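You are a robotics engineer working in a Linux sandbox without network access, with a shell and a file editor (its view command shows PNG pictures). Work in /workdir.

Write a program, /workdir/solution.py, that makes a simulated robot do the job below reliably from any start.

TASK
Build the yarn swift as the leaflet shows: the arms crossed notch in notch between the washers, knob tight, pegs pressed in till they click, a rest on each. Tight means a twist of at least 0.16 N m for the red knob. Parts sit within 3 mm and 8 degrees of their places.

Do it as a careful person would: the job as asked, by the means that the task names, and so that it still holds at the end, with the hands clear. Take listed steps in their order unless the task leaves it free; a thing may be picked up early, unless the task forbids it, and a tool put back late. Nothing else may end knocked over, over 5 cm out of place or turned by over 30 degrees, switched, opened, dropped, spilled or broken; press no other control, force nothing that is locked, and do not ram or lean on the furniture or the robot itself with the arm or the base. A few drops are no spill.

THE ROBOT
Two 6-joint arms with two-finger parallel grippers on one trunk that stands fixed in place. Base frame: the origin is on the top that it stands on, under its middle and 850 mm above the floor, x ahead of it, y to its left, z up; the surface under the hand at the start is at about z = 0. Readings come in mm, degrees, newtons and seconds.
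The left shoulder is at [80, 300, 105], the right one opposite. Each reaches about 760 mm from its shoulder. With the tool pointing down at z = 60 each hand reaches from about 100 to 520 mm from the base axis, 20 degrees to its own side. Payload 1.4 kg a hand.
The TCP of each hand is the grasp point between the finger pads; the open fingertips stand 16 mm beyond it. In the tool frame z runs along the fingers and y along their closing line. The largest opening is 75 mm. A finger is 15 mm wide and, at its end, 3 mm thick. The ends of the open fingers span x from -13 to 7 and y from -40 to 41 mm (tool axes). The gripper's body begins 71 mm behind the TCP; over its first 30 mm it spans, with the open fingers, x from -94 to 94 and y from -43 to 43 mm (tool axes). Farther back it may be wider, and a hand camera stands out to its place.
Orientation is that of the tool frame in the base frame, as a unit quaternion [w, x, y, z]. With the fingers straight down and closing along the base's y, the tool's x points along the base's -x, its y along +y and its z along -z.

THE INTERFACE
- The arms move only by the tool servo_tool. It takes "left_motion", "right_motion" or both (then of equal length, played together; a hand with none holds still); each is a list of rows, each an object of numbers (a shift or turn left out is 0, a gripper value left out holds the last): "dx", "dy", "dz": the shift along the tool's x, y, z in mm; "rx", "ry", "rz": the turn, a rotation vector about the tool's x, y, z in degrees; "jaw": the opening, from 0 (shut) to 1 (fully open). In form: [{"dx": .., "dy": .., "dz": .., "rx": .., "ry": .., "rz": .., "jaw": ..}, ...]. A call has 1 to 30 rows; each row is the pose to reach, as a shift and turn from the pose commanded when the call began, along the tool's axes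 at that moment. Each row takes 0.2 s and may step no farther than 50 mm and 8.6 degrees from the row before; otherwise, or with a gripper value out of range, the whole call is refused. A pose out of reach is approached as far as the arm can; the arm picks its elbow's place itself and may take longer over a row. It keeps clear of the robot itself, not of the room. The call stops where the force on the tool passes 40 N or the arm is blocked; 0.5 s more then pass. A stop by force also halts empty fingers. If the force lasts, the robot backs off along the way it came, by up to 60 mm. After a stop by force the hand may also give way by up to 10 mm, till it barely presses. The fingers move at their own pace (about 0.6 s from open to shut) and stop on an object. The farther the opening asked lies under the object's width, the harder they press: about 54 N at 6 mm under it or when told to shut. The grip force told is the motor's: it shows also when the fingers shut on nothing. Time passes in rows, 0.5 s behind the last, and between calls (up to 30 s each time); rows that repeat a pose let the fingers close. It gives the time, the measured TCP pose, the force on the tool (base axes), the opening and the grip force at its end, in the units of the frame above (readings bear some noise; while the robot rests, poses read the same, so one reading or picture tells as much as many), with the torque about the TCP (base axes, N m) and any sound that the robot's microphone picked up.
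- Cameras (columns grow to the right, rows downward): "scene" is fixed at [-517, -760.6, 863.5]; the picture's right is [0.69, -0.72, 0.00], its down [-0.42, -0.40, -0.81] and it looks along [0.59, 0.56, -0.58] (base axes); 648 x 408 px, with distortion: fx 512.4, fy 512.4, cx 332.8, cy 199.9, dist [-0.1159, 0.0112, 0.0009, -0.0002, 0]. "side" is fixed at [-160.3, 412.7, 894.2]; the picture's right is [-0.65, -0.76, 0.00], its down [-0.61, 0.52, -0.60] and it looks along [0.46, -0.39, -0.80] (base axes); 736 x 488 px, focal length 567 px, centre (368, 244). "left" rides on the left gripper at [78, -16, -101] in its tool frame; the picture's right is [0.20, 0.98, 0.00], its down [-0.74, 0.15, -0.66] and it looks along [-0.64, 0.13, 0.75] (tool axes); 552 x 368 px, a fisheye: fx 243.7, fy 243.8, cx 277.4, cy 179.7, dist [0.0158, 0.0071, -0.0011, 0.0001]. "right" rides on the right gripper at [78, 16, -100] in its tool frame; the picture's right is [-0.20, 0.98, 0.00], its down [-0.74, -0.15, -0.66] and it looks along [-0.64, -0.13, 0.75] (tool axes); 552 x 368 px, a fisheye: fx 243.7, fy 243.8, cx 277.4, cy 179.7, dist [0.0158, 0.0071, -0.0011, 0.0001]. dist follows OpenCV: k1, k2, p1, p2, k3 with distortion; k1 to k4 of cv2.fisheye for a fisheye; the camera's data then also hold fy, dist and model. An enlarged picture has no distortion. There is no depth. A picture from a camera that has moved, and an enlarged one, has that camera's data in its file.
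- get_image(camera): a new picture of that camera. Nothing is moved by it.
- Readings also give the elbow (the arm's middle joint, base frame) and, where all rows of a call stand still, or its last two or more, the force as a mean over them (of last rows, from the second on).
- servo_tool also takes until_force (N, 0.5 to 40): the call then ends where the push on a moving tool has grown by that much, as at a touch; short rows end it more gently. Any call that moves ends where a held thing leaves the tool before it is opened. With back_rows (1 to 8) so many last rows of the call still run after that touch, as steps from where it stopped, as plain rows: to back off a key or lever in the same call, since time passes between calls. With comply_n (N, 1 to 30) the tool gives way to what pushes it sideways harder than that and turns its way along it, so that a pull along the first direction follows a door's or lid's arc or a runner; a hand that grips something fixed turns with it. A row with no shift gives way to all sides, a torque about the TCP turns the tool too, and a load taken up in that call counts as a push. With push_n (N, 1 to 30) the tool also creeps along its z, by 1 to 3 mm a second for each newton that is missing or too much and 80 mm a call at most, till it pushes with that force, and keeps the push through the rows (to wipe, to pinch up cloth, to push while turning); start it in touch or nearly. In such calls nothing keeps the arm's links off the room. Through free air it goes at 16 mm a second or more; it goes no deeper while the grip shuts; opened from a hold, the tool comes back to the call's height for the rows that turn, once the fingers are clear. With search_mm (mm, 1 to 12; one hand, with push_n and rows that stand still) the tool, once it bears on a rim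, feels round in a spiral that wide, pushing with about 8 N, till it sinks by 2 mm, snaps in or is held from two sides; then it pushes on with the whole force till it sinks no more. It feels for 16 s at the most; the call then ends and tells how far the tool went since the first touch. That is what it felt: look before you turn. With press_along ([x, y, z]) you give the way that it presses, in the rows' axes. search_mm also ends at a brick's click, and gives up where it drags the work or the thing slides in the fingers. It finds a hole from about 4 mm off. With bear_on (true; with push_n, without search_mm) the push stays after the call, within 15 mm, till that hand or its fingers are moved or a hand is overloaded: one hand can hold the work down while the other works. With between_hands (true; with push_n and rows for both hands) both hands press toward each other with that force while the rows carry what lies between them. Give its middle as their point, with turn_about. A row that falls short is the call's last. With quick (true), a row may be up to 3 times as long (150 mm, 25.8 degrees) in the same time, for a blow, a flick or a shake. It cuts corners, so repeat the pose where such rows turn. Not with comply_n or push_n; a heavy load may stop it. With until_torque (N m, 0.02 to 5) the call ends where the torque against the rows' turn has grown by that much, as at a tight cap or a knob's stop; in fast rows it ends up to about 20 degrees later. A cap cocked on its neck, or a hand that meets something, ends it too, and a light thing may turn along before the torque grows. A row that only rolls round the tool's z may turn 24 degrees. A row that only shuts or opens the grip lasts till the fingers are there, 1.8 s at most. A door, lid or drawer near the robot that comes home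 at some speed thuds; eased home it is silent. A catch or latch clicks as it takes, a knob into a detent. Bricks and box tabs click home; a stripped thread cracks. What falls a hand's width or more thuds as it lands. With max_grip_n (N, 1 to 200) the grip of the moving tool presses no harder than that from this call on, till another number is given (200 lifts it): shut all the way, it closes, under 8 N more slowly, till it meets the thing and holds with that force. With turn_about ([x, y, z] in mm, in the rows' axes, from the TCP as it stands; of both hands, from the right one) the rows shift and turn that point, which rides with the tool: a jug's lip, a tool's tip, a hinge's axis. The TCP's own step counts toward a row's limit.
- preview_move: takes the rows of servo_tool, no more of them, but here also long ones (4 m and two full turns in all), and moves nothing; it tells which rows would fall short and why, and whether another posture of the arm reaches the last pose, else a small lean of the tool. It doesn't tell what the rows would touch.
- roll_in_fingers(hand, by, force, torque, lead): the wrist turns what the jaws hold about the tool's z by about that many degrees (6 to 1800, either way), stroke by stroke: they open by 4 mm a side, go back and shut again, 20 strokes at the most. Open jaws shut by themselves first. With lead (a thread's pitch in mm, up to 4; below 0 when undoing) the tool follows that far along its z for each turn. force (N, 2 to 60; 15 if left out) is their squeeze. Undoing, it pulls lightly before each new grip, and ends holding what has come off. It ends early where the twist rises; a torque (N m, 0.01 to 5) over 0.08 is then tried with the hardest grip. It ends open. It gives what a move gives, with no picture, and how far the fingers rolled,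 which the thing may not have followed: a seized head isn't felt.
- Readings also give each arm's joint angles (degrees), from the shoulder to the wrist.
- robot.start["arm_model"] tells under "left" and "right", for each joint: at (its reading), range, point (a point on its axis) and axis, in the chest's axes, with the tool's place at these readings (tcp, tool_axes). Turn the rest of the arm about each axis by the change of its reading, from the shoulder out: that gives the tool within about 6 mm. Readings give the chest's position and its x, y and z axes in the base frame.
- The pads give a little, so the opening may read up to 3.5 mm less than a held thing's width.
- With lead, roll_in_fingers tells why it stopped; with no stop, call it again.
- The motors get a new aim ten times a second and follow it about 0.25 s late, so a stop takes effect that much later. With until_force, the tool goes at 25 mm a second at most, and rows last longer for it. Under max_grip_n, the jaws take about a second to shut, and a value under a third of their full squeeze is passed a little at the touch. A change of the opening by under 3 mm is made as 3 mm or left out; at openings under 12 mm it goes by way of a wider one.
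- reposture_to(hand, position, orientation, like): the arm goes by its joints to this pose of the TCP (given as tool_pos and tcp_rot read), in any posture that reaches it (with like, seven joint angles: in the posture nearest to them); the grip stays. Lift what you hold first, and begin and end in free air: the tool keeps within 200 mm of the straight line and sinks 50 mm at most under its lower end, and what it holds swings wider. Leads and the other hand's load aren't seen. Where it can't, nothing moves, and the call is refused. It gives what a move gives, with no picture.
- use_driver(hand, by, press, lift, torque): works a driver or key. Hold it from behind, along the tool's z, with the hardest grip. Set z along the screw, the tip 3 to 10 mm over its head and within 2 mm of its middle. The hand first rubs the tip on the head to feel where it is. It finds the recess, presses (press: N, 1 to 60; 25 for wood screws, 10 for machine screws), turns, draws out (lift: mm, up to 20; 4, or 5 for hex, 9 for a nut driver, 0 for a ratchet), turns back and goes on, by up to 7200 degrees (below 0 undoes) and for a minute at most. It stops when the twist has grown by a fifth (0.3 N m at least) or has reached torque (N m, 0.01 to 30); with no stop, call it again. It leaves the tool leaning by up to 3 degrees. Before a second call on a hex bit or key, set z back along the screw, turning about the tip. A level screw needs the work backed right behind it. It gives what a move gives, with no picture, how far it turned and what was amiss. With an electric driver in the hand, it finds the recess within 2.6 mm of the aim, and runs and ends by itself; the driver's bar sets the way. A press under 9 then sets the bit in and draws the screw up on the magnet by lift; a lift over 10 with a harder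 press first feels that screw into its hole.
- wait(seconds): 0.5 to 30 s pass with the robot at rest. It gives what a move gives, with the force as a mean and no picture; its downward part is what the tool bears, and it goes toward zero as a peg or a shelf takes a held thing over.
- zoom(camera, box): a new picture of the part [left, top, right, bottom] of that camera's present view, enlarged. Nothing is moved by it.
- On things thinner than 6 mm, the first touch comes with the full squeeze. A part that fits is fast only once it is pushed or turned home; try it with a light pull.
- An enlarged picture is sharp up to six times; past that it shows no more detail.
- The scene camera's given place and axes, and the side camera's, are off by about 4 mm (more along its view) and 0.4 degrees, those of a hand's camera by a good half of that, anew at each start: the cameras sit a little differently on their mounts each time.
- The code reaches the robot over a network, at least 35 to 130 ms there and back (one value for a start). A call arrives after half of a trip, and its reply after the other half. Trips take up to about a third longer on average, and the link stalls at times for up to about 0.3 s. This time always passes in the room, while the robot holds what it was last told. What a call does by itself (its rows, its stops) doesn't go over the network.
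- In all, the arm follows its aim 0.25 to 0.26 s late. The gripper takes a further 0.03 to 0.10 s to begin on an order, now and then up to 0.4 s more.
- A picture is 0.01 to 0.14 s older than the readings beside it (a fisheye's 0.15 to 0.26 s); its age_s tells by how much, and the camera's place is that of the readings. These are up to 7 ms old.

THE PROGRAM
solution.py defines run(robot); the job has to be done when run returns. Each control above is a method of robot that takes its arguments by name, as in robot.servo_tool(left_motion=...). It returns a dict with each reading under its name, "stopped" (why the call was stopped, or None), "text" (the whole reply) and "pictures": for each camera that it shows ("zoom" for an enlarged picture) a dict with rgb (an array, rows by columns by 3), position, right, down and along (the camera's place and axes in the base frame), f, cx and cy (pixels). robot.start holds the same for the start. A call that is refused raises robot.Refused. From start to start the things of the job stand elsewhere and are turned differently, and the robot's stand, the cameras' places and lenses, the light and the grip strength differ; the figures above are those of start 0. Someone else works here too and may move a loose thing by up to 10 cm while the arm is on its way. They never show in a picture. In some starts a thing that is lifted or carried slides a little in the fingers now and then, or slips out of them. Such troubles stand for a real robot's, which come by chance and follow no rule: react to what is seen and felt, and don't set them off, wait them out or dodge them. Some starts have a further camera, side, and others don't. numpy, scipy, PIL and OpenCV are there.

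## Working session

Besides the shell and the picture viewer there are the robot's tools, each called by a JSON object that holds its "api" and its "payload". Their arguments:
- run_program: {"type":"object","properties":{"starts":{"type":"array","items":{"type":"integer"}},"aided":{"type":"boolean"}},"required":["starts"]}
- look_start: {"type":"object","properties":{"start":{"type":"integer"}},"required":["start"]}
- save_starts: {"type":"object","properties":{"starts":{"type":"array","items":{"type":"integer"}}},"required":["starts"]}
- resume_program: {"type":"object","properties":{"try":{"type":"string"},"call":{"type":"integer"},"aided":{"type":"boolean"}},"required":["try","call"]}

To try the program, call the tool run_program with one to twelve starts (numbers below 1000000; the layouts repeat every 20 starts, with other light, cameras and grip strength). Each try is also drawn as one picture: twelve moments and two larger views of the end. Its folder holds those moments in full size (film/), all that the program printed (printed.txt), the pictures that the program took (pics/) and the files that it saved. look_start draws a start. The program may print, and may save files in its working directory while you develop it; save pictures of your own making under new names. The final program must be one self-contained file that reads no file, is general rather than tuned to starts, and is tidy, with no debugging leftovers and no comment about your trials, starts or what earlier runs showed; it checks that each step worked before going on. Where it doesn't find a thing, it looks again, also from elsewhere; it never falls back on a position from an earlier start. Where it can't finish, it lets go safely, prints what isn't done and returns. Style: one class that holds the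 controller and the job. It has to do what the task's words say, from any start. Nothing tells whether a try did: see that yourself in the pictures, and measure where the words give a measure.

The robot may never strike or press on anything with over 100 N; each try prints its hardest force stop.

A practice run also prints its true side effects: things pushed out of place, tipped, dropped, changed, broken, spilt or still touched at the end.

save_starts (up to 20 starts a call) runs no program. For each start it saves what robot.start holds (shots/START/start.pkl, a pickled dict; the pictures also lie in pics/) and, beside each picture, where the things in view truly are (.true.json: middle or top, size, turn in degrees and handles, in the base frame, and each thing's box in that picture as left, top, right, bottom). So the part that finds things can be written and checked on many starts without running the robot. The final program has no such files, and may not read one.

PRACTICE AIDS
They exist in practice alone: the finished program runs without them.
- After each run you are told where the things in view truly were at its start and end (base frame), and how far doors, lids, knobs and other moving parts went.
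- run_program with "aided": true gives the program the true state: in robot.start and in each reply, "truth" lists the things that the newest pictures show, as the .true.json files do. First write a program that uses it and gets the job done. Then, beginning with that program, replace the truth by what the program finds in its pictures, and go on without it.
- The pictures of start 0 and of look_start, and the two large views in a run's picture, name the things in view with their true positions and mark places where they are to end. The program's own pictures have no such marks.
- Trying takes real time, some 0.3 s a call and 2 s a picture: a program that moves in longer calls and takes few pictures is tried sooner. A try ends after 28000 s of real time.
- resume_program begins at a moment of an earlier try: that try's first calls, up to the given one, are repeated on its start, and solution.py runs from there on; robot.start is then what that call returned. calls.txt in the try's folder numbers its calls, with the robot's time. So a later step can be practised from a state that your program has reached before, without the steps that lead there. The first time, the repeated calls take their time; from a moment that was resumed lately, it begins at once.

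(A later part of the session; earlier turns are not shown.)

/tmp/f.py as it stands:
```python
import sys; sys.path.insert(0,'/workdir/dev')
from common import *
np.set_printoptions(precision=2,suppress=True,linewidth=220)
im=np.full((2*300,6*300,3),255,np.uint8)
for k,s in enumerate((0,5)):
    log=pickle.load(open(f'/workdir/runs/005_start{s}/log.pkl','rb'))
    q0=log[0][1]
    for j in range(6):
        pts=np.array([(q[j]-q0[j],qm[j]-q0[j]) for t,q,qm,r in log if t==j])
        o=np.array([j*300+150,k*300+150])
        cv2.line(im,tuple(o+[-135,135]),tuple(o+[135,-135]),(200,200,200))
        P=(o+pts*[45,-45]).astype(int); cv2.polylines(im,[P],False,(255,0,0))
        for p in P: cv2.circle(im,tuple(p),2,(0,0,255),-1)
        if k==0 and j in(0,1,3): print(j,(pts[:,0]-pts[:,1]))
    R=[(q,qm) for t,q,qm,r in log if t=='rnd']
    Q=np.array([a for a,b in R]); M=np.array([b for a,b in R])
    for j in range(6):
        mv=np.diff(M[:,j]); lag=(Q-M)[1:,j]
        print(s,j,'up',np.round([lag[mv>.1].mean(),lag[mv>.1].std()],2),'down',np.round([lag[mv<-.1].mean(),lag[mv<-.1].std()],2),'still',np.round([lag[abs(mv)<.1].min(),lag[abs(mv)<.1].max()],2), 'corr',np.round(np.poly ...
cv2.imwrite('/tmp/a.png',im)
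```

```bash
cd /workdir && wc -l src/*.py && cat dev/build.sh && ls runs | tail -30
```

```text
  170 src/core.py
  199 src/find.py
  637 src/job.py
  168 src/move.py
  243 src/see.py
 1417 total
#!/bin/bash
# dev/build.sh [final] : concatenates the sources; without "final" the logging patch is appended (stdin: extra code)
cd /workdir
{ cat src/core.py; echo; echo; cat src/see.py; for n in find move job; do echo; cat src/$n.py; done
  if [ "$1" != final ]; then echo; echo; cat dev/log.py; cat; fi; } > solution.py
python3 -m py_compile solution.py
033_start71
033_start72
033_start73
033_start75
034_start80
034_start81
034_start82
034_start83
034_start84
034_start85
034_start86
034_start87
034_start88
034_start89
035_start90
035_start91
035_start92
035_start93
035_start94
035_start95
035_start96
035_start97
035_start98
035_start99
036_start95
037_start95
038_start95
039_start94
040_start94
040_start99
```

```bash
cd /workdir && for f in core see find move job; do diff dev/bak034/$f.py src/$f.py; done
```

```text
19c19
<                    tool=tool, bias=np.zeros(9), trim=np.zeros(6), seen_at=zero, looks=0, held=None)
---
>                    tool=tool, bias=np.zeros(9), trim=np.zeros(6), seen_at=zero, looks=0, held=None, shunned=[])
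129c129,130
<         points = carried(self.parent_in_camera(view) @ arm.pose, segment((-130, 0, 18), (130, 0, 18))[:, :3])
---
>         top = list(product(range(-126, 127, 3), (-11, -4, 4, 11), (18,)))
>         points = carried(self.parent_in_camera(view) @ arm.pose, top)
131c132
<         return np.median(self.colours(view.image, self.project(view, points)[None])[..., 1]) if len(points) > 12 else np.nan
---
>         return np.median(self.colours(view.image, self.project(view, points)[None])[..., 1]) if len(points) > 24 else np.nan
137c138,139
<         return sum(part.seen * (part.match - .55) for part in cross) - 400 * (shades[0] > shades[-1])
---
>         swapped = len(shades) == 2 and shades[1] < 1.25 * shades[0]
>         return sum(part.seen * (part.match - .55) for part in cross) - 400 * swapped
142c144
<         start, tries = self.belief(view.hand), []
---
>         start, tries = self.belief(view.hand), [(-np.inf, self.belief(view.hand))]
146c148,149
<             tries.append((self.cross_evidence(view) - 30 * bool(angle) - abs(angle) / 10, self.belief(view.hand)))
---
>             if self.is_there(self.base):
>                 tries.append((self.cross_evidence(view) - 30 * bool(angle) - abs(angle) / 10, self.belief(view.hand)))
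130c130,131
<             cost += (max(0, 22 - gap) / 7) ** 2
---
>             cost += (max(0, 22 - gap) / 7) ** 2 + 8 * sum(
>                 norm((pose - bad)[:2, 3]) < 45 and norm(turn_of(pose @ inv(bad))) < 20 for bad in hand.shunned)
138a140,146
>         """Goes to a pose, by way of the parking place if need be. A pose that is not reached is shunned from then on."""
>         if self.arch_to(hand, pose, opening) or self.arch_to(hand, self.viewpoint(hand, 0)) and self.arch_to(hand, pose):
>             return True
>         hand.shunned.append(pose)
>         return False
> 
>     def arch_to(self, hand, pose, opening=None):
62c62
<         if part is self.base and self.mounted('dark arm') and self.is_there(part) and self.cross_evidence(view) < -15:
---
>         if part is self.base and self.mounted('dark arm') and (not self.is_there(part) or self.cross_evidence(view) < -15):
500c500
<                 grip = pointing((x, 0, 10 if part is arm else 85), yaw + askew, lean)
---
>                 grip = pointing((x, 0, 10 if part is arm else 85), yaw + askew, lean) @ frame((6 * (part is not arm), 0, 0))
525c525
<                 self.set_jaws(hand, width + 5)
---
>                 self.set_jaws(hand, width + (5 if part is arm else 3))
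531c531,532
<             self.spot(hand, self.base)
---
>             if not self.spot(hand, self.base):
>                 self.find_base()
```

```bash
cd /workdir && cat src/core.py && cat src/move.py
```

```text
"""Builds the yarn swift: washer, crossed arms, washer, knob, four pegs, four rests.

Lengths are in mm and angles in degrees; poses are 4x4 matrices. The parts are
found by colour in the hand cameras and measured by fitting their edges. The same
fits tell how far the joints lie from their readings.
"""
from contextlib import suppress
from itertools import count, product, takewhile
from types import SimpleNamespace as Bag

import cv2
import numpy as np
from scipy.linalg import block_diag
from scipy.spatial import cKDTree
from scipy.spatial.transform import Rotation

inv, norm = np.linalg.inv, np.linalg.norm


def frame(at=(0, 0, 0), turn=(0, 0, 0)):
    """The pose with this position and rotation vector."""
    pose = np.eye(4)
    pose[:3, :3] = cv2.Rodrigues(np.radians(np.array(turn, float)))[0]
    pose[:3, 3] = at
    return pose


def turn_of(pose):
    return Rotation.from_matrix(pose[:3, :3]).as_rotvec(degrees=True)


def carried(pose, points):
    """Points as placed by one pose, or by each of a stack of poses."""
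    return np.asarray(points) @ np.swapaxes(pose[..., :3, :3], -1, -2) + (
        pose[:3, 3] if pose.ndim == 2 else pose[:, None, :3, 3])


def nudged(pose, shift=(0, 0, 0), turn=(0, 0, 0), about=None):
    """The pose turned about a point (its own origin by default), then shifted."""
    about = pose[:3, 3] if about is None else np.asarray(about, float)
    return frame(about + shift, turn) @ frame(-about) @ pose


def pointing(at, yaw, lean):
    """A tool pose with the fingers down, leaning towards the heading yaw."""
    return frame(at, (0, 0, yaw)) @ frame(turn=(0, 180 - lean, 0))


def heading(vector):
    return np.degrees(np.arctan2(vector[1], vector[0]))


def direction(angle):
    return np.array([np.cos(np.radians(angle)), np.sin(np.radians(angle)), 0])


def wrapped(angle, period=360):
    return (angle + period / 2) % period - period / 2


def slant(pose):
    return np.degrees(np.arccos(np.clip(pose[2, 2], -1, 1)))


def segment(a, b, gap=1.5):
    """Edge samples along a line, each a point and its tangent."""
    a, b = np.array(a, float), np.array(b, float)
    size = max(2, round(norm(b - a) / gap))
    along = (np.arange(size)[:, None] + .5) / size
    return np.hstack([a + (b - a) * along, np.tile((b - a) / norm(b - a), (size, 1))])


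def circle(radius, z, x=0):
    angle = np.linspace(0, 2 * np.pi, int(np.clip(5 * radius, 24, 160)), endpoint=False)
    cos, sin, flat = np.cos(angle), np.sin(angle), 0 * angle
    return np.c_[x + radius * cos, radius * sin, flat + z, -sin, cos, flat]


def ring(radius, z):
    return circle(radius, z)[::int(np.clip(5 * radius, 24, 160)) // 8, :3]


def turned_shape(profile, bore=0, slack=.15):
    """A round part, given by (radius, height) corners from its foot up; its edges lie within slack of that."""
    radii, heights = np.array(profile, float).T
    rims = profile + [(bore, 0), (bore, heights[-1])] * bool(bore)

    def inside(p):
        return np.hypot(p[..., 0], p[..., 1]) < np.interp(p[..., 2], heights, radii) - .25

    wide, edges = radii.max(), np.vstack([circle(r, z) for r, z in rims])
    skin = [circle(np.interp(z, heights, radii), z)[::6, :3] for z in np.arange(0, heights[-1], 6)]
    return Bag(edges=edges, skin=np.vstack([edges[::4, :3], *skin]), profile=profile, inside=inside, slack=slack,
               low=np.array([-wide, -wide, 0]), high=np.array([wide, wide, heights[-1]]))


def arm_shape(notch_up):
    """A swift arm along x, with its notch, its bore and its two peg holes."""
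    side = [(-130, 0), (130, 0), (130, 18), (15.4, 18), (15.4, 8.85), (-15.4, 8.85), (-15.4, 18), (-130, 18)]
    holes = [(5.5, 0, 0), (5.5, 8.85, 0)] + [(4.2, z, x) for z in (0, 18) for x in (-112, 112)]
    edges = [circle(*hole) for hole in holes]
    for (x0, z0), (x1, z1) in zip(side, side[1:] + side[:1]):
        edges += [segment((x0, y, z0), (x1, y, z1), 2.5) for y in (-15, 15)]
        edges += [segment((x0, -15, z0), (x0, 15, z0), 2)]
    edges = np.vstack(edges)
    if not notch_up:
        edges = edges * [1, 1, -1, 1, 1, -1] + [0, 0, 18, 0, 0, 0]

    def inside(p):
        return (np.abs(p[..., 0]) > 15.6) | ((p[..., 2] if notch_up else 18 - p[..., 2]) < 8.6)

    return Bag(edges=edges, skin=np.array(list(product(range(-130, 131, 10), (-15, 0, 15), (0, 18))), float),
               profile=[], inside=inside, slack=.15, low=np.array([-130, -15, 0]), high=np.array([130, 15, 18]))


def gripper_shape(opening):
    """The gripper in the tool frame: the outline of its fingertips, its skin and the space that it hides."""
    outline = [((6.7, 2.8, 13.5), (6.55, 6.4, -6)), ((6.6, 2.1, 15.1), (6.25, .9, 15)),
               ((4.9, -.1, 14.85), (-3.4, -.1, 14.8)), ((-5.8, -.1, 13.3), (-17.6, -.1, 0))]
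    edges = [segment(*[(x, side * (opening / 2 + y), z) for x, y, z in ends], gap=1)
             for ends in outline for side in (-1, 1)]

    def thickness(back):
        return 3.5 + .19 * back + .25 * np.maximum(back - 35, 0)

    def inside(p):
        back, out = 16 - p[..., 2], np.abs(p[..., 1]) - opening / 2
        return (back > 85) | ((out > -.8) & (out < thickness(back)) & (p[..., 0] > -6.5 - .9 * back))

    skin = [(x, side * (opening / 2 + out), 16 - back) for back in (0, 8, 18, 30, 45, 60) for side in (-1, 1)
            for out in (0, thickness(back)) for x in np.linspace(6.5, -4.5 - .9 * back, 2 + back // 12)]
    skin += product(np.linspace(-94, 10, 7), np.linspace(-43, 43, 6), (-71, -105, -140))
    skin += product((40, 60, 80, 100), np.linspace(-43, 43, 6), (-80, -110))
    return Bag(edges=np.vstack(edges), skin=np.array(skin), profile=[], inside=inside, slack=.15,
               low=np.array([-80, -opening / 2 - 35, -110]), high=np.array([8, opening / 2 + 35, 16.5]))


def kind(shape, colour, spread, body, around=(), guides=((0, 0, 0),), **handling):
    """A kind of part.

    Its colour is (log red/green, log blue/green, log brightness), seen at the body points and not at
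    those around. The guides are its points that must line up when it is put on. For handling: the jaws
    span its width at the point spot, depth beyond the TCP, coming from rise above at one of the leans.
    """
    return Bag(shape=shape, colour=np.array(colour), spread=np.array(spread), body=np.array(body, float),
               around=np.array(around, float).reshape(-1, 3), guides=guides, **handling)


ARM = dict(body=[(0, 0, 14), (-112, 0, 18), (112, 0, 18)], guides=[(-30, 0, 0), (30, 0, 0)],
           width=30, spot=(33, 0, 10), depth=10, rise=22, leans=(25, 32, 39), squeeze=200)
KINDS = {
    'base': kind(turned_shape([(70, 1), (70.2, 8.5), (66.3, 11), (66, 14), (20, 15), (18, 49), (17, 50), (5, 50),
                               (5, 86), (4, 87.5), (4, 99), (3, 101)]),
                 (.36, -.47, 4.8), (.11, .12, .6), [(0, 0, 30), *ring(58, 12), *ring(35, 12)], ring(84, 5)),
    'washer': kind(turned_shape([(16.06, 0), (16.06, 9.04)], bore=5.47),
                   (.02, -.05, 5.45), (.07, .1, .35), ring(11, 8), ring(25, 5),
                   width=32, spot=(0, 0, 7.5), depth=10.5, rise=16, leans=(25, 32, 18, 39), squeeze=30),
    'dark arm': kind(arm_shape(notch_up=True), (.36, -.25, 4.4), (.13, .13, .6), **ARM),
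    'pale arm': kind(arm_shape(notch_up=False), (.13, -.27, 5.3), (.1, .14, .4), **ARM),
    'knob': kind(turned_shape([(10.15, 0), (10.15, 7.1), (14.7, 7.9), (14.7, 19.9), (12, 23.15)], slack=.55),
                 (1., -.05, 4.4), (.35, .13, .7), ring(8, 12), ring(26, 12),
                 width=29, spot=(0, 0, 13.5), depth=6, rise=26, leans=(25, 32, 18, 39), squeeze=30),
    'peg': kind(turned_shape([(3, 0), (4, 1.5), (4, 11), (7, 11), (7, 91), (5.85, 96), (3, 99)]),
                (.45, -.6, 4.4), (.13, .16, .7), [(0, 0, z) for z in (50, 16, 28, 40, 62, 74, 86, 94)],
                [(0, 0, -8), (0, 0, 114), *[(0, y, z) for y in (-14, 14) for z in (30, 55, 80)]],
                width=14, spot=(0, 0, 80), depth=4, rise=36, leans=(15, 22, 29), squeeze=200),
    'rest': kind(turned_shape([(19, 0), (19, 9), (11.5, 16)], bore=7.6),
                 (-.75, -.04, 4.6), (.35, .13, .7), ring(14, 9), ring(28, 6),
                 width=38, spot=(0, 0, 7.5), depth=10.5, rise=22, leans=(22, 29, 36), squeeze=30),
}
    # Moving

    BAND = np.array([.37, .75, 1, .8, .72, .65])  # how far friction lets each joint trail its aim
    STIFFNESS = np.array([80, 80, 80, 10, 10, 10])  # N m per radian

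    def joints(self, hand):
        angles = self.read(hand, 'joint angles')[self.JOINTS]
        return (angles + self.solve(hand, self.read_pose(hand), angles)) / 2

    def tool(self, hand):
        return self.true_tool(hand, self.joints(hand))[0]

    def joints_for(self, hand, pose, near=None):
        """The readings at which the tool truly has this pose."""
        return self.solve(hand, frame(-hand.bias[6:]) @ pose, near) - hand.bias[:6]

    def take_stock(self, hand):
        """Starts the aim afresh from where the arm is."""
        hand.aim, hand.goal, hand.lead = self.read_pose(hand), self.joints(hand), np.zeros(6)

    def restart(self, hand):
        """After a stop the commanded pose is not known: commands the pose that is read."""
        self.take_stock(hand)
        position, orientation, like = (self.read(hand, name).tolist() for name in ('tool_pos', 'tcp_rot', 'joint angles'))
        with suppress(self.robot.Refused):
            self.now = self.robot.reposture_to(hand=hand.side, position=position, orientation=orientation, like=like)

    def command(self, hand, aims, jaw=None, **options):
        """Plays these aims, cut into rows; tells whether they ran to their end."""
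        path, pace = [hand.aim], 2.5 if options.get('quick') else 1
        for aim in aims:
            last, step = path[-1], inv(path[-1]) @ aim
            rows = int(max(norm(step[:3, 3]) / 45, norm(turn_of(step)) / 8.4) / pace) + 1
            path += [last @ frame(step[:3, 3] * row / rows, turn_of(step) * row / rows) for row in range(1, rows + 1)]
        while len(path) > 1:
            steps = list(takewhile(lambda step: norm(turn_of(step)) < 155, inv(hand.aim) @ np.array(path[1:31])))
            rows = [dict(zip(('dx', 'dy', 'dz', 'rx', 'ry', 'rz'), map(float, [*step[:3, 3], *turn_of(step)])))
                    for step in steps]
            if jaw is not None:
                rows[0]['jaw'] = jaw / 75
            self.now = self.robot.servo_tool(**{f'{hand.side}_motion': rows}, **options)
            self.heard += str(self.now.get('heard') or '')
            path = path[len(rows):]
            hand.aim = path[0]
            if 'measured' in (self.now['stopped'] or '') or 'out of reach' in self.now['text']:
                self.restart(hand)
                return False
        return True

    def drive(self, hand, path, push=0, **options):
        """Goes through these joint angles, leading each joint by its friction, and rests there."""
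        aims = []
        for joints in path:
            hand.lead, hand.goal = np.clip(hand.lead + 3 * (joints - hand.goal), -self.BAND, self.BAND), joints
            torques = -push * np.degrees(self.forward(hand, joints)[1][2]) / 1000
            joints = joints + hand.lead + hand.trim + np.degrees(torques / self.STIFFNESS)
            aims.append(self.forward(hand, np.clip(joints, *(hand.limits + [1.5, -1.5]).T))[0])
        return self.command(hand, aims + aims[-1:], **options)

    def follow(self, hand, poses, **options):
        path = [hand.goal]
        for pose in poses:
            path.append(self.joints_for(hand, pose, path[-1]))
        return self.drive(hand, path[1:], **options)

    def meant(self, hand):
        """The pose that the tool was last sent to."""
        return self.true_tool(hand, hand.goal)[0]

    def slide(self, hand, shift, pace=2.5, **options):
        """Shifts the tool along a straight line; returns how far above its goal it ends."""
        start, rows = self.meant(hand), int(norm(shift) / pace) + 1
        self.follow(hand, [nudged(start, np.array(shift) * row / rows) for row in range(1, rows + 1)], **options)
        return self.tool(hand)[2, 3] - start[2, 3] - shift[2]

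    def swing(self, hand, about, angle, pace, drop=0, **options):
        """Turns the tool round an upright axis, by pace degrees a row."""
        start, shares = self.meant(hand), np.linspace(0, 1, int(abs(angle) / pace) + 2)[1:]
        return self.follow(hand, [nudged(start, (0, 0, -drop * share), (0, 0, angle * share), about)
                                  for share in shares], **options)

    def settle(self, hand, pose, within=.6, coming=(0, 0, 8)):
        """Comes to rest at a pose, every joint against its friction as on the way on from there."""
        joints = self.joints_for(hand, pose, hand.goal)
        back = self.joints_for(hand, nudged(pose, coming), joints) - joints
        back += np.where(back > -.05, 1, -1) * [1, 1.7, 1.7, 1.7, 1.7, 1.4]
        for gain in (.9, .6, .6, .5, .5):
            self.drive(hand, [joints + back * share for share in (.5, 1, 1, .83, .66, .5, .37, .24, .13, .06, 0)])
            if self.off_by(hand, pose) < within:
                return
            hand.trim = hand.trim + gain * (joints - self.joints(hand))
            if np.abs(hand.trim).max() > 2.5:
                hand.trim = np.zeros(6)
                self.restart(hand)

    def off_by(self, hand, pose):
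        """How far the fingertips, or what they hold, lie beside where they would be with the tool at this pose."""
        points = [(0, 0, 10)] if hand.held is None else carried(hand.held.pose, KINDS[hand.held.name].guides)
        return norm((carried(self.tool(hand), points) - carried(pose, points)) * [1, 1, .3], axis=1).max()

    def set_jaws(self, hand, opening, squeeze=200):
        self.command(hand, [hand.aim] * 3, jaw=opening, max_grip_n=squeeze)

    # Planning

    def obstacles(self, ignored=()):
        skins = [carried(part.pose, part.shape.skin) for part in self.parts if part.hand is None and part not in ignored]
        return cKDTree(np.vstack([np.full((1, 3), 1e4), *skins]))

    @staticmethod
    def skin_of(hand, opening):
        held = [carried(hand.held.pose, hand.held.shape.skin)] if hand.held else []
        return np.vstack([gripper_shape(opening).skin, *held])

    def within_reach(self, hand, pose):
        joints = self.joints_for(hand, pose)
        margin = min((joints - hand.limits[:, 0]).min(), (hand.limits[:, 1] - joints).min())
        camera = carried(pose, hand.mount[:3, 3])[:2]
        return (margin > 4 and np.abs(self.true_tool(hand, joints)[0] - pose).max() < .1
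                and norm(camera - hand.foot[:2]) > 110 and norm(camera) > 65 and abs(joints[4] - 90) < 65)

    def best_stance(self, hand, options, rise, skin, ignored=()):
        """Out of (cost, pose) options, the best that stays in reach and clear up to this far above the pose."""
        obstacles, best = self.obstacles(ignored), (np.inf, None)
        for cost, pose in sorted(options, key=lambda option: option[0]):
            if cost >= best[0]:
                break
            poses = [nudged(pose, (0, 0, up)) for up in (rise, 0, rise / 2)]
            gap = obstacles.query(carried(np.array(poses), skin), distance_upper_bound=22)[0].min()
            cost += (max(0, 22 - gap) / 7) ** 2 + 8 * sum(
                norm((pose - bad)[:2, 3]) < 45 and norm(turn_of(pose @ inv(bad))) < 20 for bad in hand.shunned)
            if gap > 2 and cost < best[0] and all(self.within_reach(hand, each) for each in poses[:2]):
                best = cost, pose
        return best

    def turned_from_radial(self, hand, pose):
        return wrapped(heading(-pose[:3, 0]) - heading(pose[:3, 3] - hand.foot))

    def travel(self, hand, pose, opening=None):
        """Goes to a pose, by way of the parking place if need be. A pose that is not reached is shunned from then on."""
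        if self.arch_to(hand, pose, opening) or self.arch_to(hand, self.viewpoint(hand, 0)) and self.arch_to(hand, pose):
            return True
        hand.shunned.append(pose)
        return False

    def arch_to(self, hand, pose, opening=None):
        """Goes to a pose through free air, in an arch as high as the things in between demand."""
        skin = self.skin_of(hand, opening or float(self.read(hand, 'width')))
        start, end, obstacles = hand.goal, self.joints_for(hand, pose), self.obstacles()

        def arch(height, edge, steps):
            share = np.linspace(0, 1, steps + 1)[1:, None]
            across = np.clip((share - edge / 2) / (1 - edge), 0, 1)
            lift = height * np.sin(np.pi / 2 * np.minimum(1, np.minimum(share, 1 - share) / .3))
            return start + (end - start) * across + lift * [0, -1, 0, 0, 0, 0]

        def risk(route):
            points = carried(np.array([self.true_tool(hand, joints)[0] for joints in arch(*route, 24)]), skin)
            gaps = np.minimum(obstacles.query(points, distance_upper_bound=35)[0], points[..., 2] - self.BOARD).min(1)
            paces = norm(np.gradient(points, axis=0), axis=-1).mean(1) / 15
            return np.maximum(35 - gaps, 0) ** 3 @ paces + 100 * route[0]

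        route = min([(0, 0), *product((6, 12, 20, 30), (.2, .45))], key=risk)
        steps = int(np.abs(end - start).max() / 6.5 + route[0] / 3) + 3
        if not self.drive(hand, arch(*route, steps), jaw=opening):
            self.drive(hand, [hand.goal + np.array([0, -6, 0, 0, 0, 0])])
            return False
        return True
```

```bash
cd /workdir && sed -n 1,330p src/job.py
```

```text
    # Looking round

    VIEWPOINTS = [((230, 300, 168), 0, 0), ((330, 280, 165), 0, 20), ((215, 140, 168), -48, 0),
                  ((275, 20, 170), -52, 20), ((330, 130, 190), -30, 25), ((200, 10, 190), -65, 20),
                  ((260, 390, 160), 20, 5), ((380, -20, 200), -45, 35)]

    def viewpoint(self, hand, number):
        (x, y, z), yaw, lean = self.VIEWPOINTS[number]
        side = np.sign(hand.foot[1])
        return pointing((x, side * y, z), side * yaw, lean)

    def picture(self, hand, points=None):
        """A new view from a hand's camera: all of it, or enlarged round these points of the room."""
        if points is None:
            return self.view_of(hand, self.robot.get_image(camera=hand.side)['pictures'][hand.side])
        pixels = self.project(hand.first_view, carried(inv(self.tool(hand) @ hand.mount), points))
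        half = np.clip(np.ptp(pixels, axis=0).max() / 2 + 12, 46, 130)
        middle = np.clip((pixels.min(0) + pixels.max(0)) / 2, half, np.array(hand.first_view.image.shape[1::-1]) - half)
        box = [int(edge) for edge in (*(middle - half), *(middle + half))]
        return self.view_of(hand, self.robot.zoom(camera=hand.side, box=box)['pictures']['zoom'])

    def survey(self):
        for hand, names in ((self.left, ['dark arm', 'pale arm', 'washer', 'knob']), (self.right, ['rest', 'peg'])):
            self.slide(hand, (-15, 0, 15), pace=15)
            self.travel(hand, self.viewpoint(hand, 0), 75)
            self.calibrate(self.picture(hand, carried(self.tool(hand), gripper_shape(75).edges[:, :3])))
            if hand is self.left:
                self.discover(hand.first_view, names[:2])
            self.search(hand, names + ['base'], self.missing)
            self.park(hand)

    def search(self, hand, names, wanted):
        """Looks from one viewpoint after another for as long as one of these kinds is wanted."""
        for number in range(len(self.VIEWPOINTS)):
            if not any(wanted(name) for name in names):
                return
            if self.go_to_viewpoint(hand, number):
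                view = self.picture(hand)
                self.discover(view, names)
                self.discover(view, names)

    def go_to_viewpoint(self, hand, number):
        options = [(up, nudged(self.viewpoint(hand, number), (0, 0, up))) for up in (0, 40)]
        pose = self.best_stance(hand, options, 0, self.skin_of(hand, 100))[1] if number else options[0][1]
        return pose is not None and self.travel(hand, pose)

    def park(self, hand):
        if norm(self.meant(hand) - self.viewpoint(hand, 0)) > 25:
            self.travel(hand, self.viewpoint(hand, 0))

    def spot(self, hand, part):
        """Looks whether a part is still about where it was, and finds it anew if it is in the picture."""
        view = self.picture(hand)
        self.track(view, 10, [part, *self.nearby(view, 230)])
        if not self.is_there(part):
            self.relocate(view, part)
            self.reseat()
            self.track(view, 6, [part, *self.nearby(view, 230)])
        if hand.held and not self.matches(hand.held):
            self.track(view, 45, [hand.held])
            self.track(view, 6, [part, *self.nearby(view, 230)])
        if part is self.base and self.mounted('dark arm') and (not self.is_there(part) or self.cross_evidence(view) < -15):
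            self.find_cross(view)
            self.track(view, 4, [part, *self.nearby(view, 230)])
        return self.is_there(part)

    def relocate(self, view, part):
        """Seeks a part that was moved: by its outline round the old place, then by its colour all over the picture."""
        start, others = Bag(pose=part.pose, attitude=part.attitude), self.parts
        self.parts = [other for other in others if other is not part and (other.parent is None or part.name != 'base')]
        guesses, self.parts = self.candidates(view, part.name, 3), others
        for guess in start, *guesses:
            self.place(part, guess.pose if 'arm' in part.name else nudged(start.pose, (guess.pose - start.pose)[:3, 3]))
            part.attitude = guess.attitude
            self.track(view, 45 if guess is start else 10, [part])
            if self.is_there(part) and all(norm((other.pose - part.pose)[:3, 3]) > 25
                                           for other in self.loose() if other is not part):
                return
        self.place(part, start.pose)
        part.attitude = start.attitude

    @property
    def base(self):
        return next(part for part in self.parts if part.name == 'base')

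    def find_base(self):
        for number, hand in product((2, 3, 4, 5, 7), (self.left, self.right)):
            self.park(self.other(hand))
            if self.go_to_viewpoint(hand, number) and self.spot(hand, self.base):
                return
        raise RuntimeError('the base is not to be seen')

    # Planning the steps

    @staticmethod
    def grip(name, yaw, lean):
        """The tool's pose on a part, in the part's frame."""
        sort = KINDS[name]
        return frame(turn=(0, 0, yaw)) @ pointing(sort.spot, 0, lean) @ frame((0, 0, -sort.depth))

    def places(self, name):
        """The free places for such a part: its parent, where its foot goes there, and how far above it enters."""
        if name == 'peg':
            places = [Bag(parent=arm, at=(x, 0, 7), entry=11)
                      for arm in self.mounted('dark arm', 'pale arm') for x in (-112, 112)]
        elif name == 'rest':
            places = [Bag(parent=peg, at=(0, 0, 11), entry=88) for peg in self.mounted('peg')]
        else:
            z = {'washer': 77 if self.mounted('washer') else 50, 'knob': 94.5}.get(name, 59)
            return [Bag(parent=self.base, at=(0, 0, z), entry=(92 if name == 'pale arm' else 101) - z)]
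        return [place for place in places if not any(
            part.parent is place.parent and norm(part.seat[:3, 3] - place.at) < 50 for part in self.mounted(name))]

    def lean_cost(self, hand, pose, best=0):
        return ((self.turned_from_radial(hand, pose) - best) / 45) ** 2

    @staticmethod
    def stretch_cost(hand, point, easy):
        return (max(0, norm((point - hand.foot)[:2]) - easy) / 30) ** 2

    def pick_stance(self, hand, part, lean):
        sort = KINDS[part.name]
        yaws = (0, 180) if 'arm' in part.name else range(0, 360, 15)
        poses = [part.pose @ self.grip(part.name, yaw, lean) for yaw in yaws]
        stretch = self.stretch_cost(hand, part.pose[:3, 3], 330)
        options = [(self.lean_cost(hand, pose) + stretch, pose)
                   for pose in poses if abs(self.turned_from_radial(hand, pose)) < 130]
        return self.best_stance(hand, options, sort.rise + 25, gripper_shape(sort.width + 18).skin, [part])

    def on_place(self, name, place, yaw, up=0):
        """A part's pose this far up the way into its place. At an arm's end it leans as the arm will dip."""
        at = carried(place.parent.pose, np.add(place.at, (0, 0, min(up, place.entry))))
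        if name == 'pale arm':
            yaw += wrapped(heading(self.mounted('dark arm')[0].pose[:, 0]) - yaw, 90)
        lean = np.cross(self.base.pose[:3, 3] - at, (0, 0, self.DIP.get(name, 0) / 112))
        return frame(at + (0, 0, max(0, up - place.entry)), lean) @ frame(turn=(0, 0, yaw))

    def put_stance(self, hand, name, held, place):
        """The cost and tool pose for putting a part, held so in the tool frame, on this place."""
        at = carried(place.parent.pose, place.at)
        yaws, best, weight = np.arange(0, 360, 7.5), 0, 1
        if name == 'dark arm':
            best, weight = -45 * np.sign(hand.foot[1]), 4
        if name == 'pale arm':
            yaws = heading(self.mounted('dark arm')[0].pose[:, 0]) + np.array([-90, 90])
        if name == 'peg':
            yaws, weight = [heading(self.base.pose[:3, 3] - at) - heading(-inv(held)[:3, 0])], 4
        stretch = self.stretch_cost(hand, at, 420 if place.parent is self.base else 320)
        poses = [self.on_place(name, place, yaw) @ inv(held) for yaw in yaws]
        options = [(self.lean_cost(hand, pose, best) * weight + stretch, pose)
                   for pose in poses if abs(self.turned_from_radial(hand, pose)) < 80]
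        skin, ignored = gripper_shape(KINDS[name].width + 10).skin, [place.parent]
        if place.parent is self.base:
            ignored += self.mounted()
        if 'arm' in name:
            skin = np.vstack([skin, carried(held, KINDS[name].shape.skin)])
        return self.best_stance(hand, options, place.entry + 14, skin, ignored)

    def best_place(self, hand, name, held):
        return min(((*self.put_stance(hand, name, held, place), place) for place in self.places(name)),
                   key=lambda option: option[0])

    def plan(self, name):
        """The cheapest way to mount a part of this kind, as (cost, hand, part, lean)."""
        best = np.inf, None, None, None
        for part in sorted(self.loose(name), key=lambda part: norm(part.pose[:3, 3] - self.base.pose[:3, 3])):
            for hand, (rank, lean) in product((self.left, self.right), enumerate(KINDS[name].leans)):
                if rank < best[0] and norm(part.pose[:3, 3] - hand.foot) < 540:
                    cost = self.best_place(hand, name, inv(self.grip(name, 0, lean)))[0]
                    if cost < np.inf:
                        cost += self.pick_stance(hand, part, lean)[0] + 2 * rank
                    best = min(best, (cost, hand, part, lean), key=lambda option: option[0])
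            if best[0] < np.inf:
                break
        return best

    # Handling

    def holds(self, hand, name):
        return abs(self.read(hand, 'width') - KINDS[name].width) < 5 and self.read(hand, 'grasp_force') > 3

    def line_up(self, hand, goal, watched, points, within, coming=(0, 0, 8)):
        """Settles at the goal, a function of the parts' poses, till a close look agrees."""
        for _ in range(5):
            self.settle(hand, goal(), min(within * .8, 2), coming)
            view = self.picture(hand, points())
            self.track(view, 4, watched)
            if not self.is_there(watched[0]):
                self.reseat()
                self.track(view, 4, watched)
            if not self.is_there(watched[0]):
                return False
            if self.off_by(hand, goal()) < within:
                break
        return self.off_by(hand, goal()) < within + 1.5

    def fetch(self, hand, part, lean):
        """Picks a loose part up; tells whether the hand holds it."""
        sort = KINDS[part.name]
        for _ in range(3):
            pose = self.pick_stance(hand, part, lean)[1]
            if pose is None:
                return False
            grip = inv(part.pose) @ pose
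            if not self.travel(hand, nudged(pose, (0, 0, sort.rise + 25)), sort.width + 18):
                return False
            if not self.spot(hand, part):
                self.parts.remove(part)
                return False
            if norm((part.pose @ grip - pose)[:3, 3]) < 18:
                break
        points = part.shape.skin[np.abs(part.shape.skin[:, 0]) < 60]
        if not self.line_up(hand, lambda: nudged(part.pose @ grip, (0, 0, sort.rise)), [part],
                            lambda: carried(part.pose, points), 1.5):
            return False
        if self.slide(hand, (0, 0, (part.pose @ grip - self.tool(hand))[2, 3])) > 7:
            self.slide(hand, (0, 0, sort.rise + 25), pace=8)
            return False
        gripped, taken_at = self.tool(hand), self.joints(hand)
        self.set_jaws(hand, 0, sort.squeeze)
        if self.holds(hand, part.name):
            part.origin, part.taken_at = part.pose, taken_at
            part.pose = part.seat = frame((inv(gripped) @ part.pose - inv(grip))[:3, 3] * [1, 0, 1]) @ inv(grip)
            hand.held, part.hand, part.play, part.miss = part, hand, self.HELD, np.zeros(3)
            self.slide(hand, (0, 0, 14), pace=4)
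            self.slide(hand, (0, 0, sort.rise), pace=10)
        return self.still_held(hand)

    def still_held(self, hand):
        if hand.held and self.holds(hand, hand.held.name):
            return True
        if hand.held:
            self.parts.remove(hand.held)
        hand.held = None
        self.set_jaws(hand, 60)
        self.slide(hand, (0, 0, 25), pace=10)
        return False

    def put(self, hand):
        """Puts the held part on its place; tells whether it was let go there."""
        part = hand.held
        for attempt in range(6):
            _, pose, place = self.best_place(hand, part.name, part.pose)
            if pose is None:
                return False
            yaw, parent = heading((pose @ part.pose)[:, 0]), place.parent

            def above(up):
                return nudged(self.on_place(part.name, place, yaw, up), -part.miss) @ inv(part.pose)

            def beside(up):
                return nudged(above(place.entry), self.sidestep(hand, place, above(place.entry), up) + (0, 0, up))

            def points():
                return np.vstack([carried(parent.pose, np.add(place.at, [*ring(32, 0), *ring(9, place.entry)])),
                                  carried(self.tool(hand) @ part.pose, ring(22, 10))])

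            self.travel(hand, beside(16))
            if not self.still_held(hand):
                return False
            if not self.spot(hand, self.base):
                self.find_base()
                continue
            if self.off_by(hand, beside(16)) > 25:
                continue
            hides = part.name in ('dark arm', 'pale arm', 'rest')
            within = 5 if hides else .8 if part.name == 'peg' else 1.1
            coming = (beside(6) - beside(-2))[:3, 3]
            if not self.line_up(hand, lambda: beside(6), [parent, part, self.base, *self.mounted()], points, within, coming):
                continue
            if hides:
                self.follow(hand, [beside(12), above(place.entry + 12)])
                self.settle(hand, above(place.entry + 6), .7)
            if not self.still_held(hand):
                return False
            if self.insert(hand, part, place, above):
                self.let_go(hand, place)
                return True
            if 'pop' in self.heard and parent.name == 'peg':
                self.unmount(parent)
                return False
            if part.name != 'peg':
                part.miss = .7 * direction(135 * attempt)
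        return False

    def unmount(self, part):
        part.parent, part.seat, part.attitude, part.play = None, None, part.pose, self.RESTING

    def sidestep(self, hand, place, pose, up):
        """Where to wait beside the way in: off a post that the part would hide; a peg on the line of sight."""
        if hand.held.name in ('dark arm', 'pale arm', 'rest'):
            return -34 * np.sign(hand.mount[1, 3]) * pose[:3, 1]
        if hand.held.name != 'peg':
            return np.zeros(3)
        sight = pose[:3, :3] @ (hand.mount - hand.held.pose)[:3, 3]
        return sight / sight[2] * [1, 1, 0] * (min(up, 6) + 1)

    def let_go(self, hand, place):
        """Opens the fingers on a part that sits in its place, and rises clear."""
        part, parent, at = hand.held, place.parent, place.at
        yaw = heading((inv(parent.pose) @ self.tool(hand) @ part.pose)[:, 0])
        if part.name == 'pale arm':
            parent, at, yaw = self.mounted('dark arm')[0], (0, 0, 0), 90
        hand.held, part.hand, part.parent, part.play = None, None, parent, self.SEATED[part.name]
        part.seat = frame(at, (0, 0, yaw))
        part.pose = parent.pose @ part.seat
        self.set_jaws(hand, KINDS[part.name].width + 14)
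        self.slide(hand, (0, 0, max(place.entry, KINDS[part.name].rise) + 8), pace=8)

    DIP = {'peg': 2.5, 'rest': 1.5}
    SEATED = {'washer': (.5, .5, .4, 1, 1, 1), 'knob': (.5, .5, 1, 1.5, 1.5, 1), 'peg': (.4, .4, .5, 3, 3, 1),
              'rest': (.5, .5, .5, 2, 2, 1), 'dark arm': (.5, .5, .5, 2.5, 2.5, .5), 'pale arm': (.4, .4, .4, 1.5, 1.5, 1)}

    def lower(self, hand, pose, step=6):
        """Goes down to a pose in short steps, until something holds the tool up; tells whether it got there."""
        least = lag = min(2, (self.tool(hand) - self.meant(hand))[2, 3])
        while (way := (self.tool(hand) - pose)[2, 3]) > 1.5 and lag < least + 4.5:
            shift = np.r_[(pose - self.meant(hand))[:2, 3], -way]
            lag = self.slide(hand, shift * min(1, step / way))
            least = min(least, lag)
        return way < 4

    def work_down(self, hand, pose):
        """Lowers to a pose, wiggling wherever the part catches on a rim."""
        for bearing in (2.5, 2, 3.5):
            if self.lower(hand, pose):
                return True
            self.wiggle(hand, pose, bearing)
        return self.lower(hand, pose)
```

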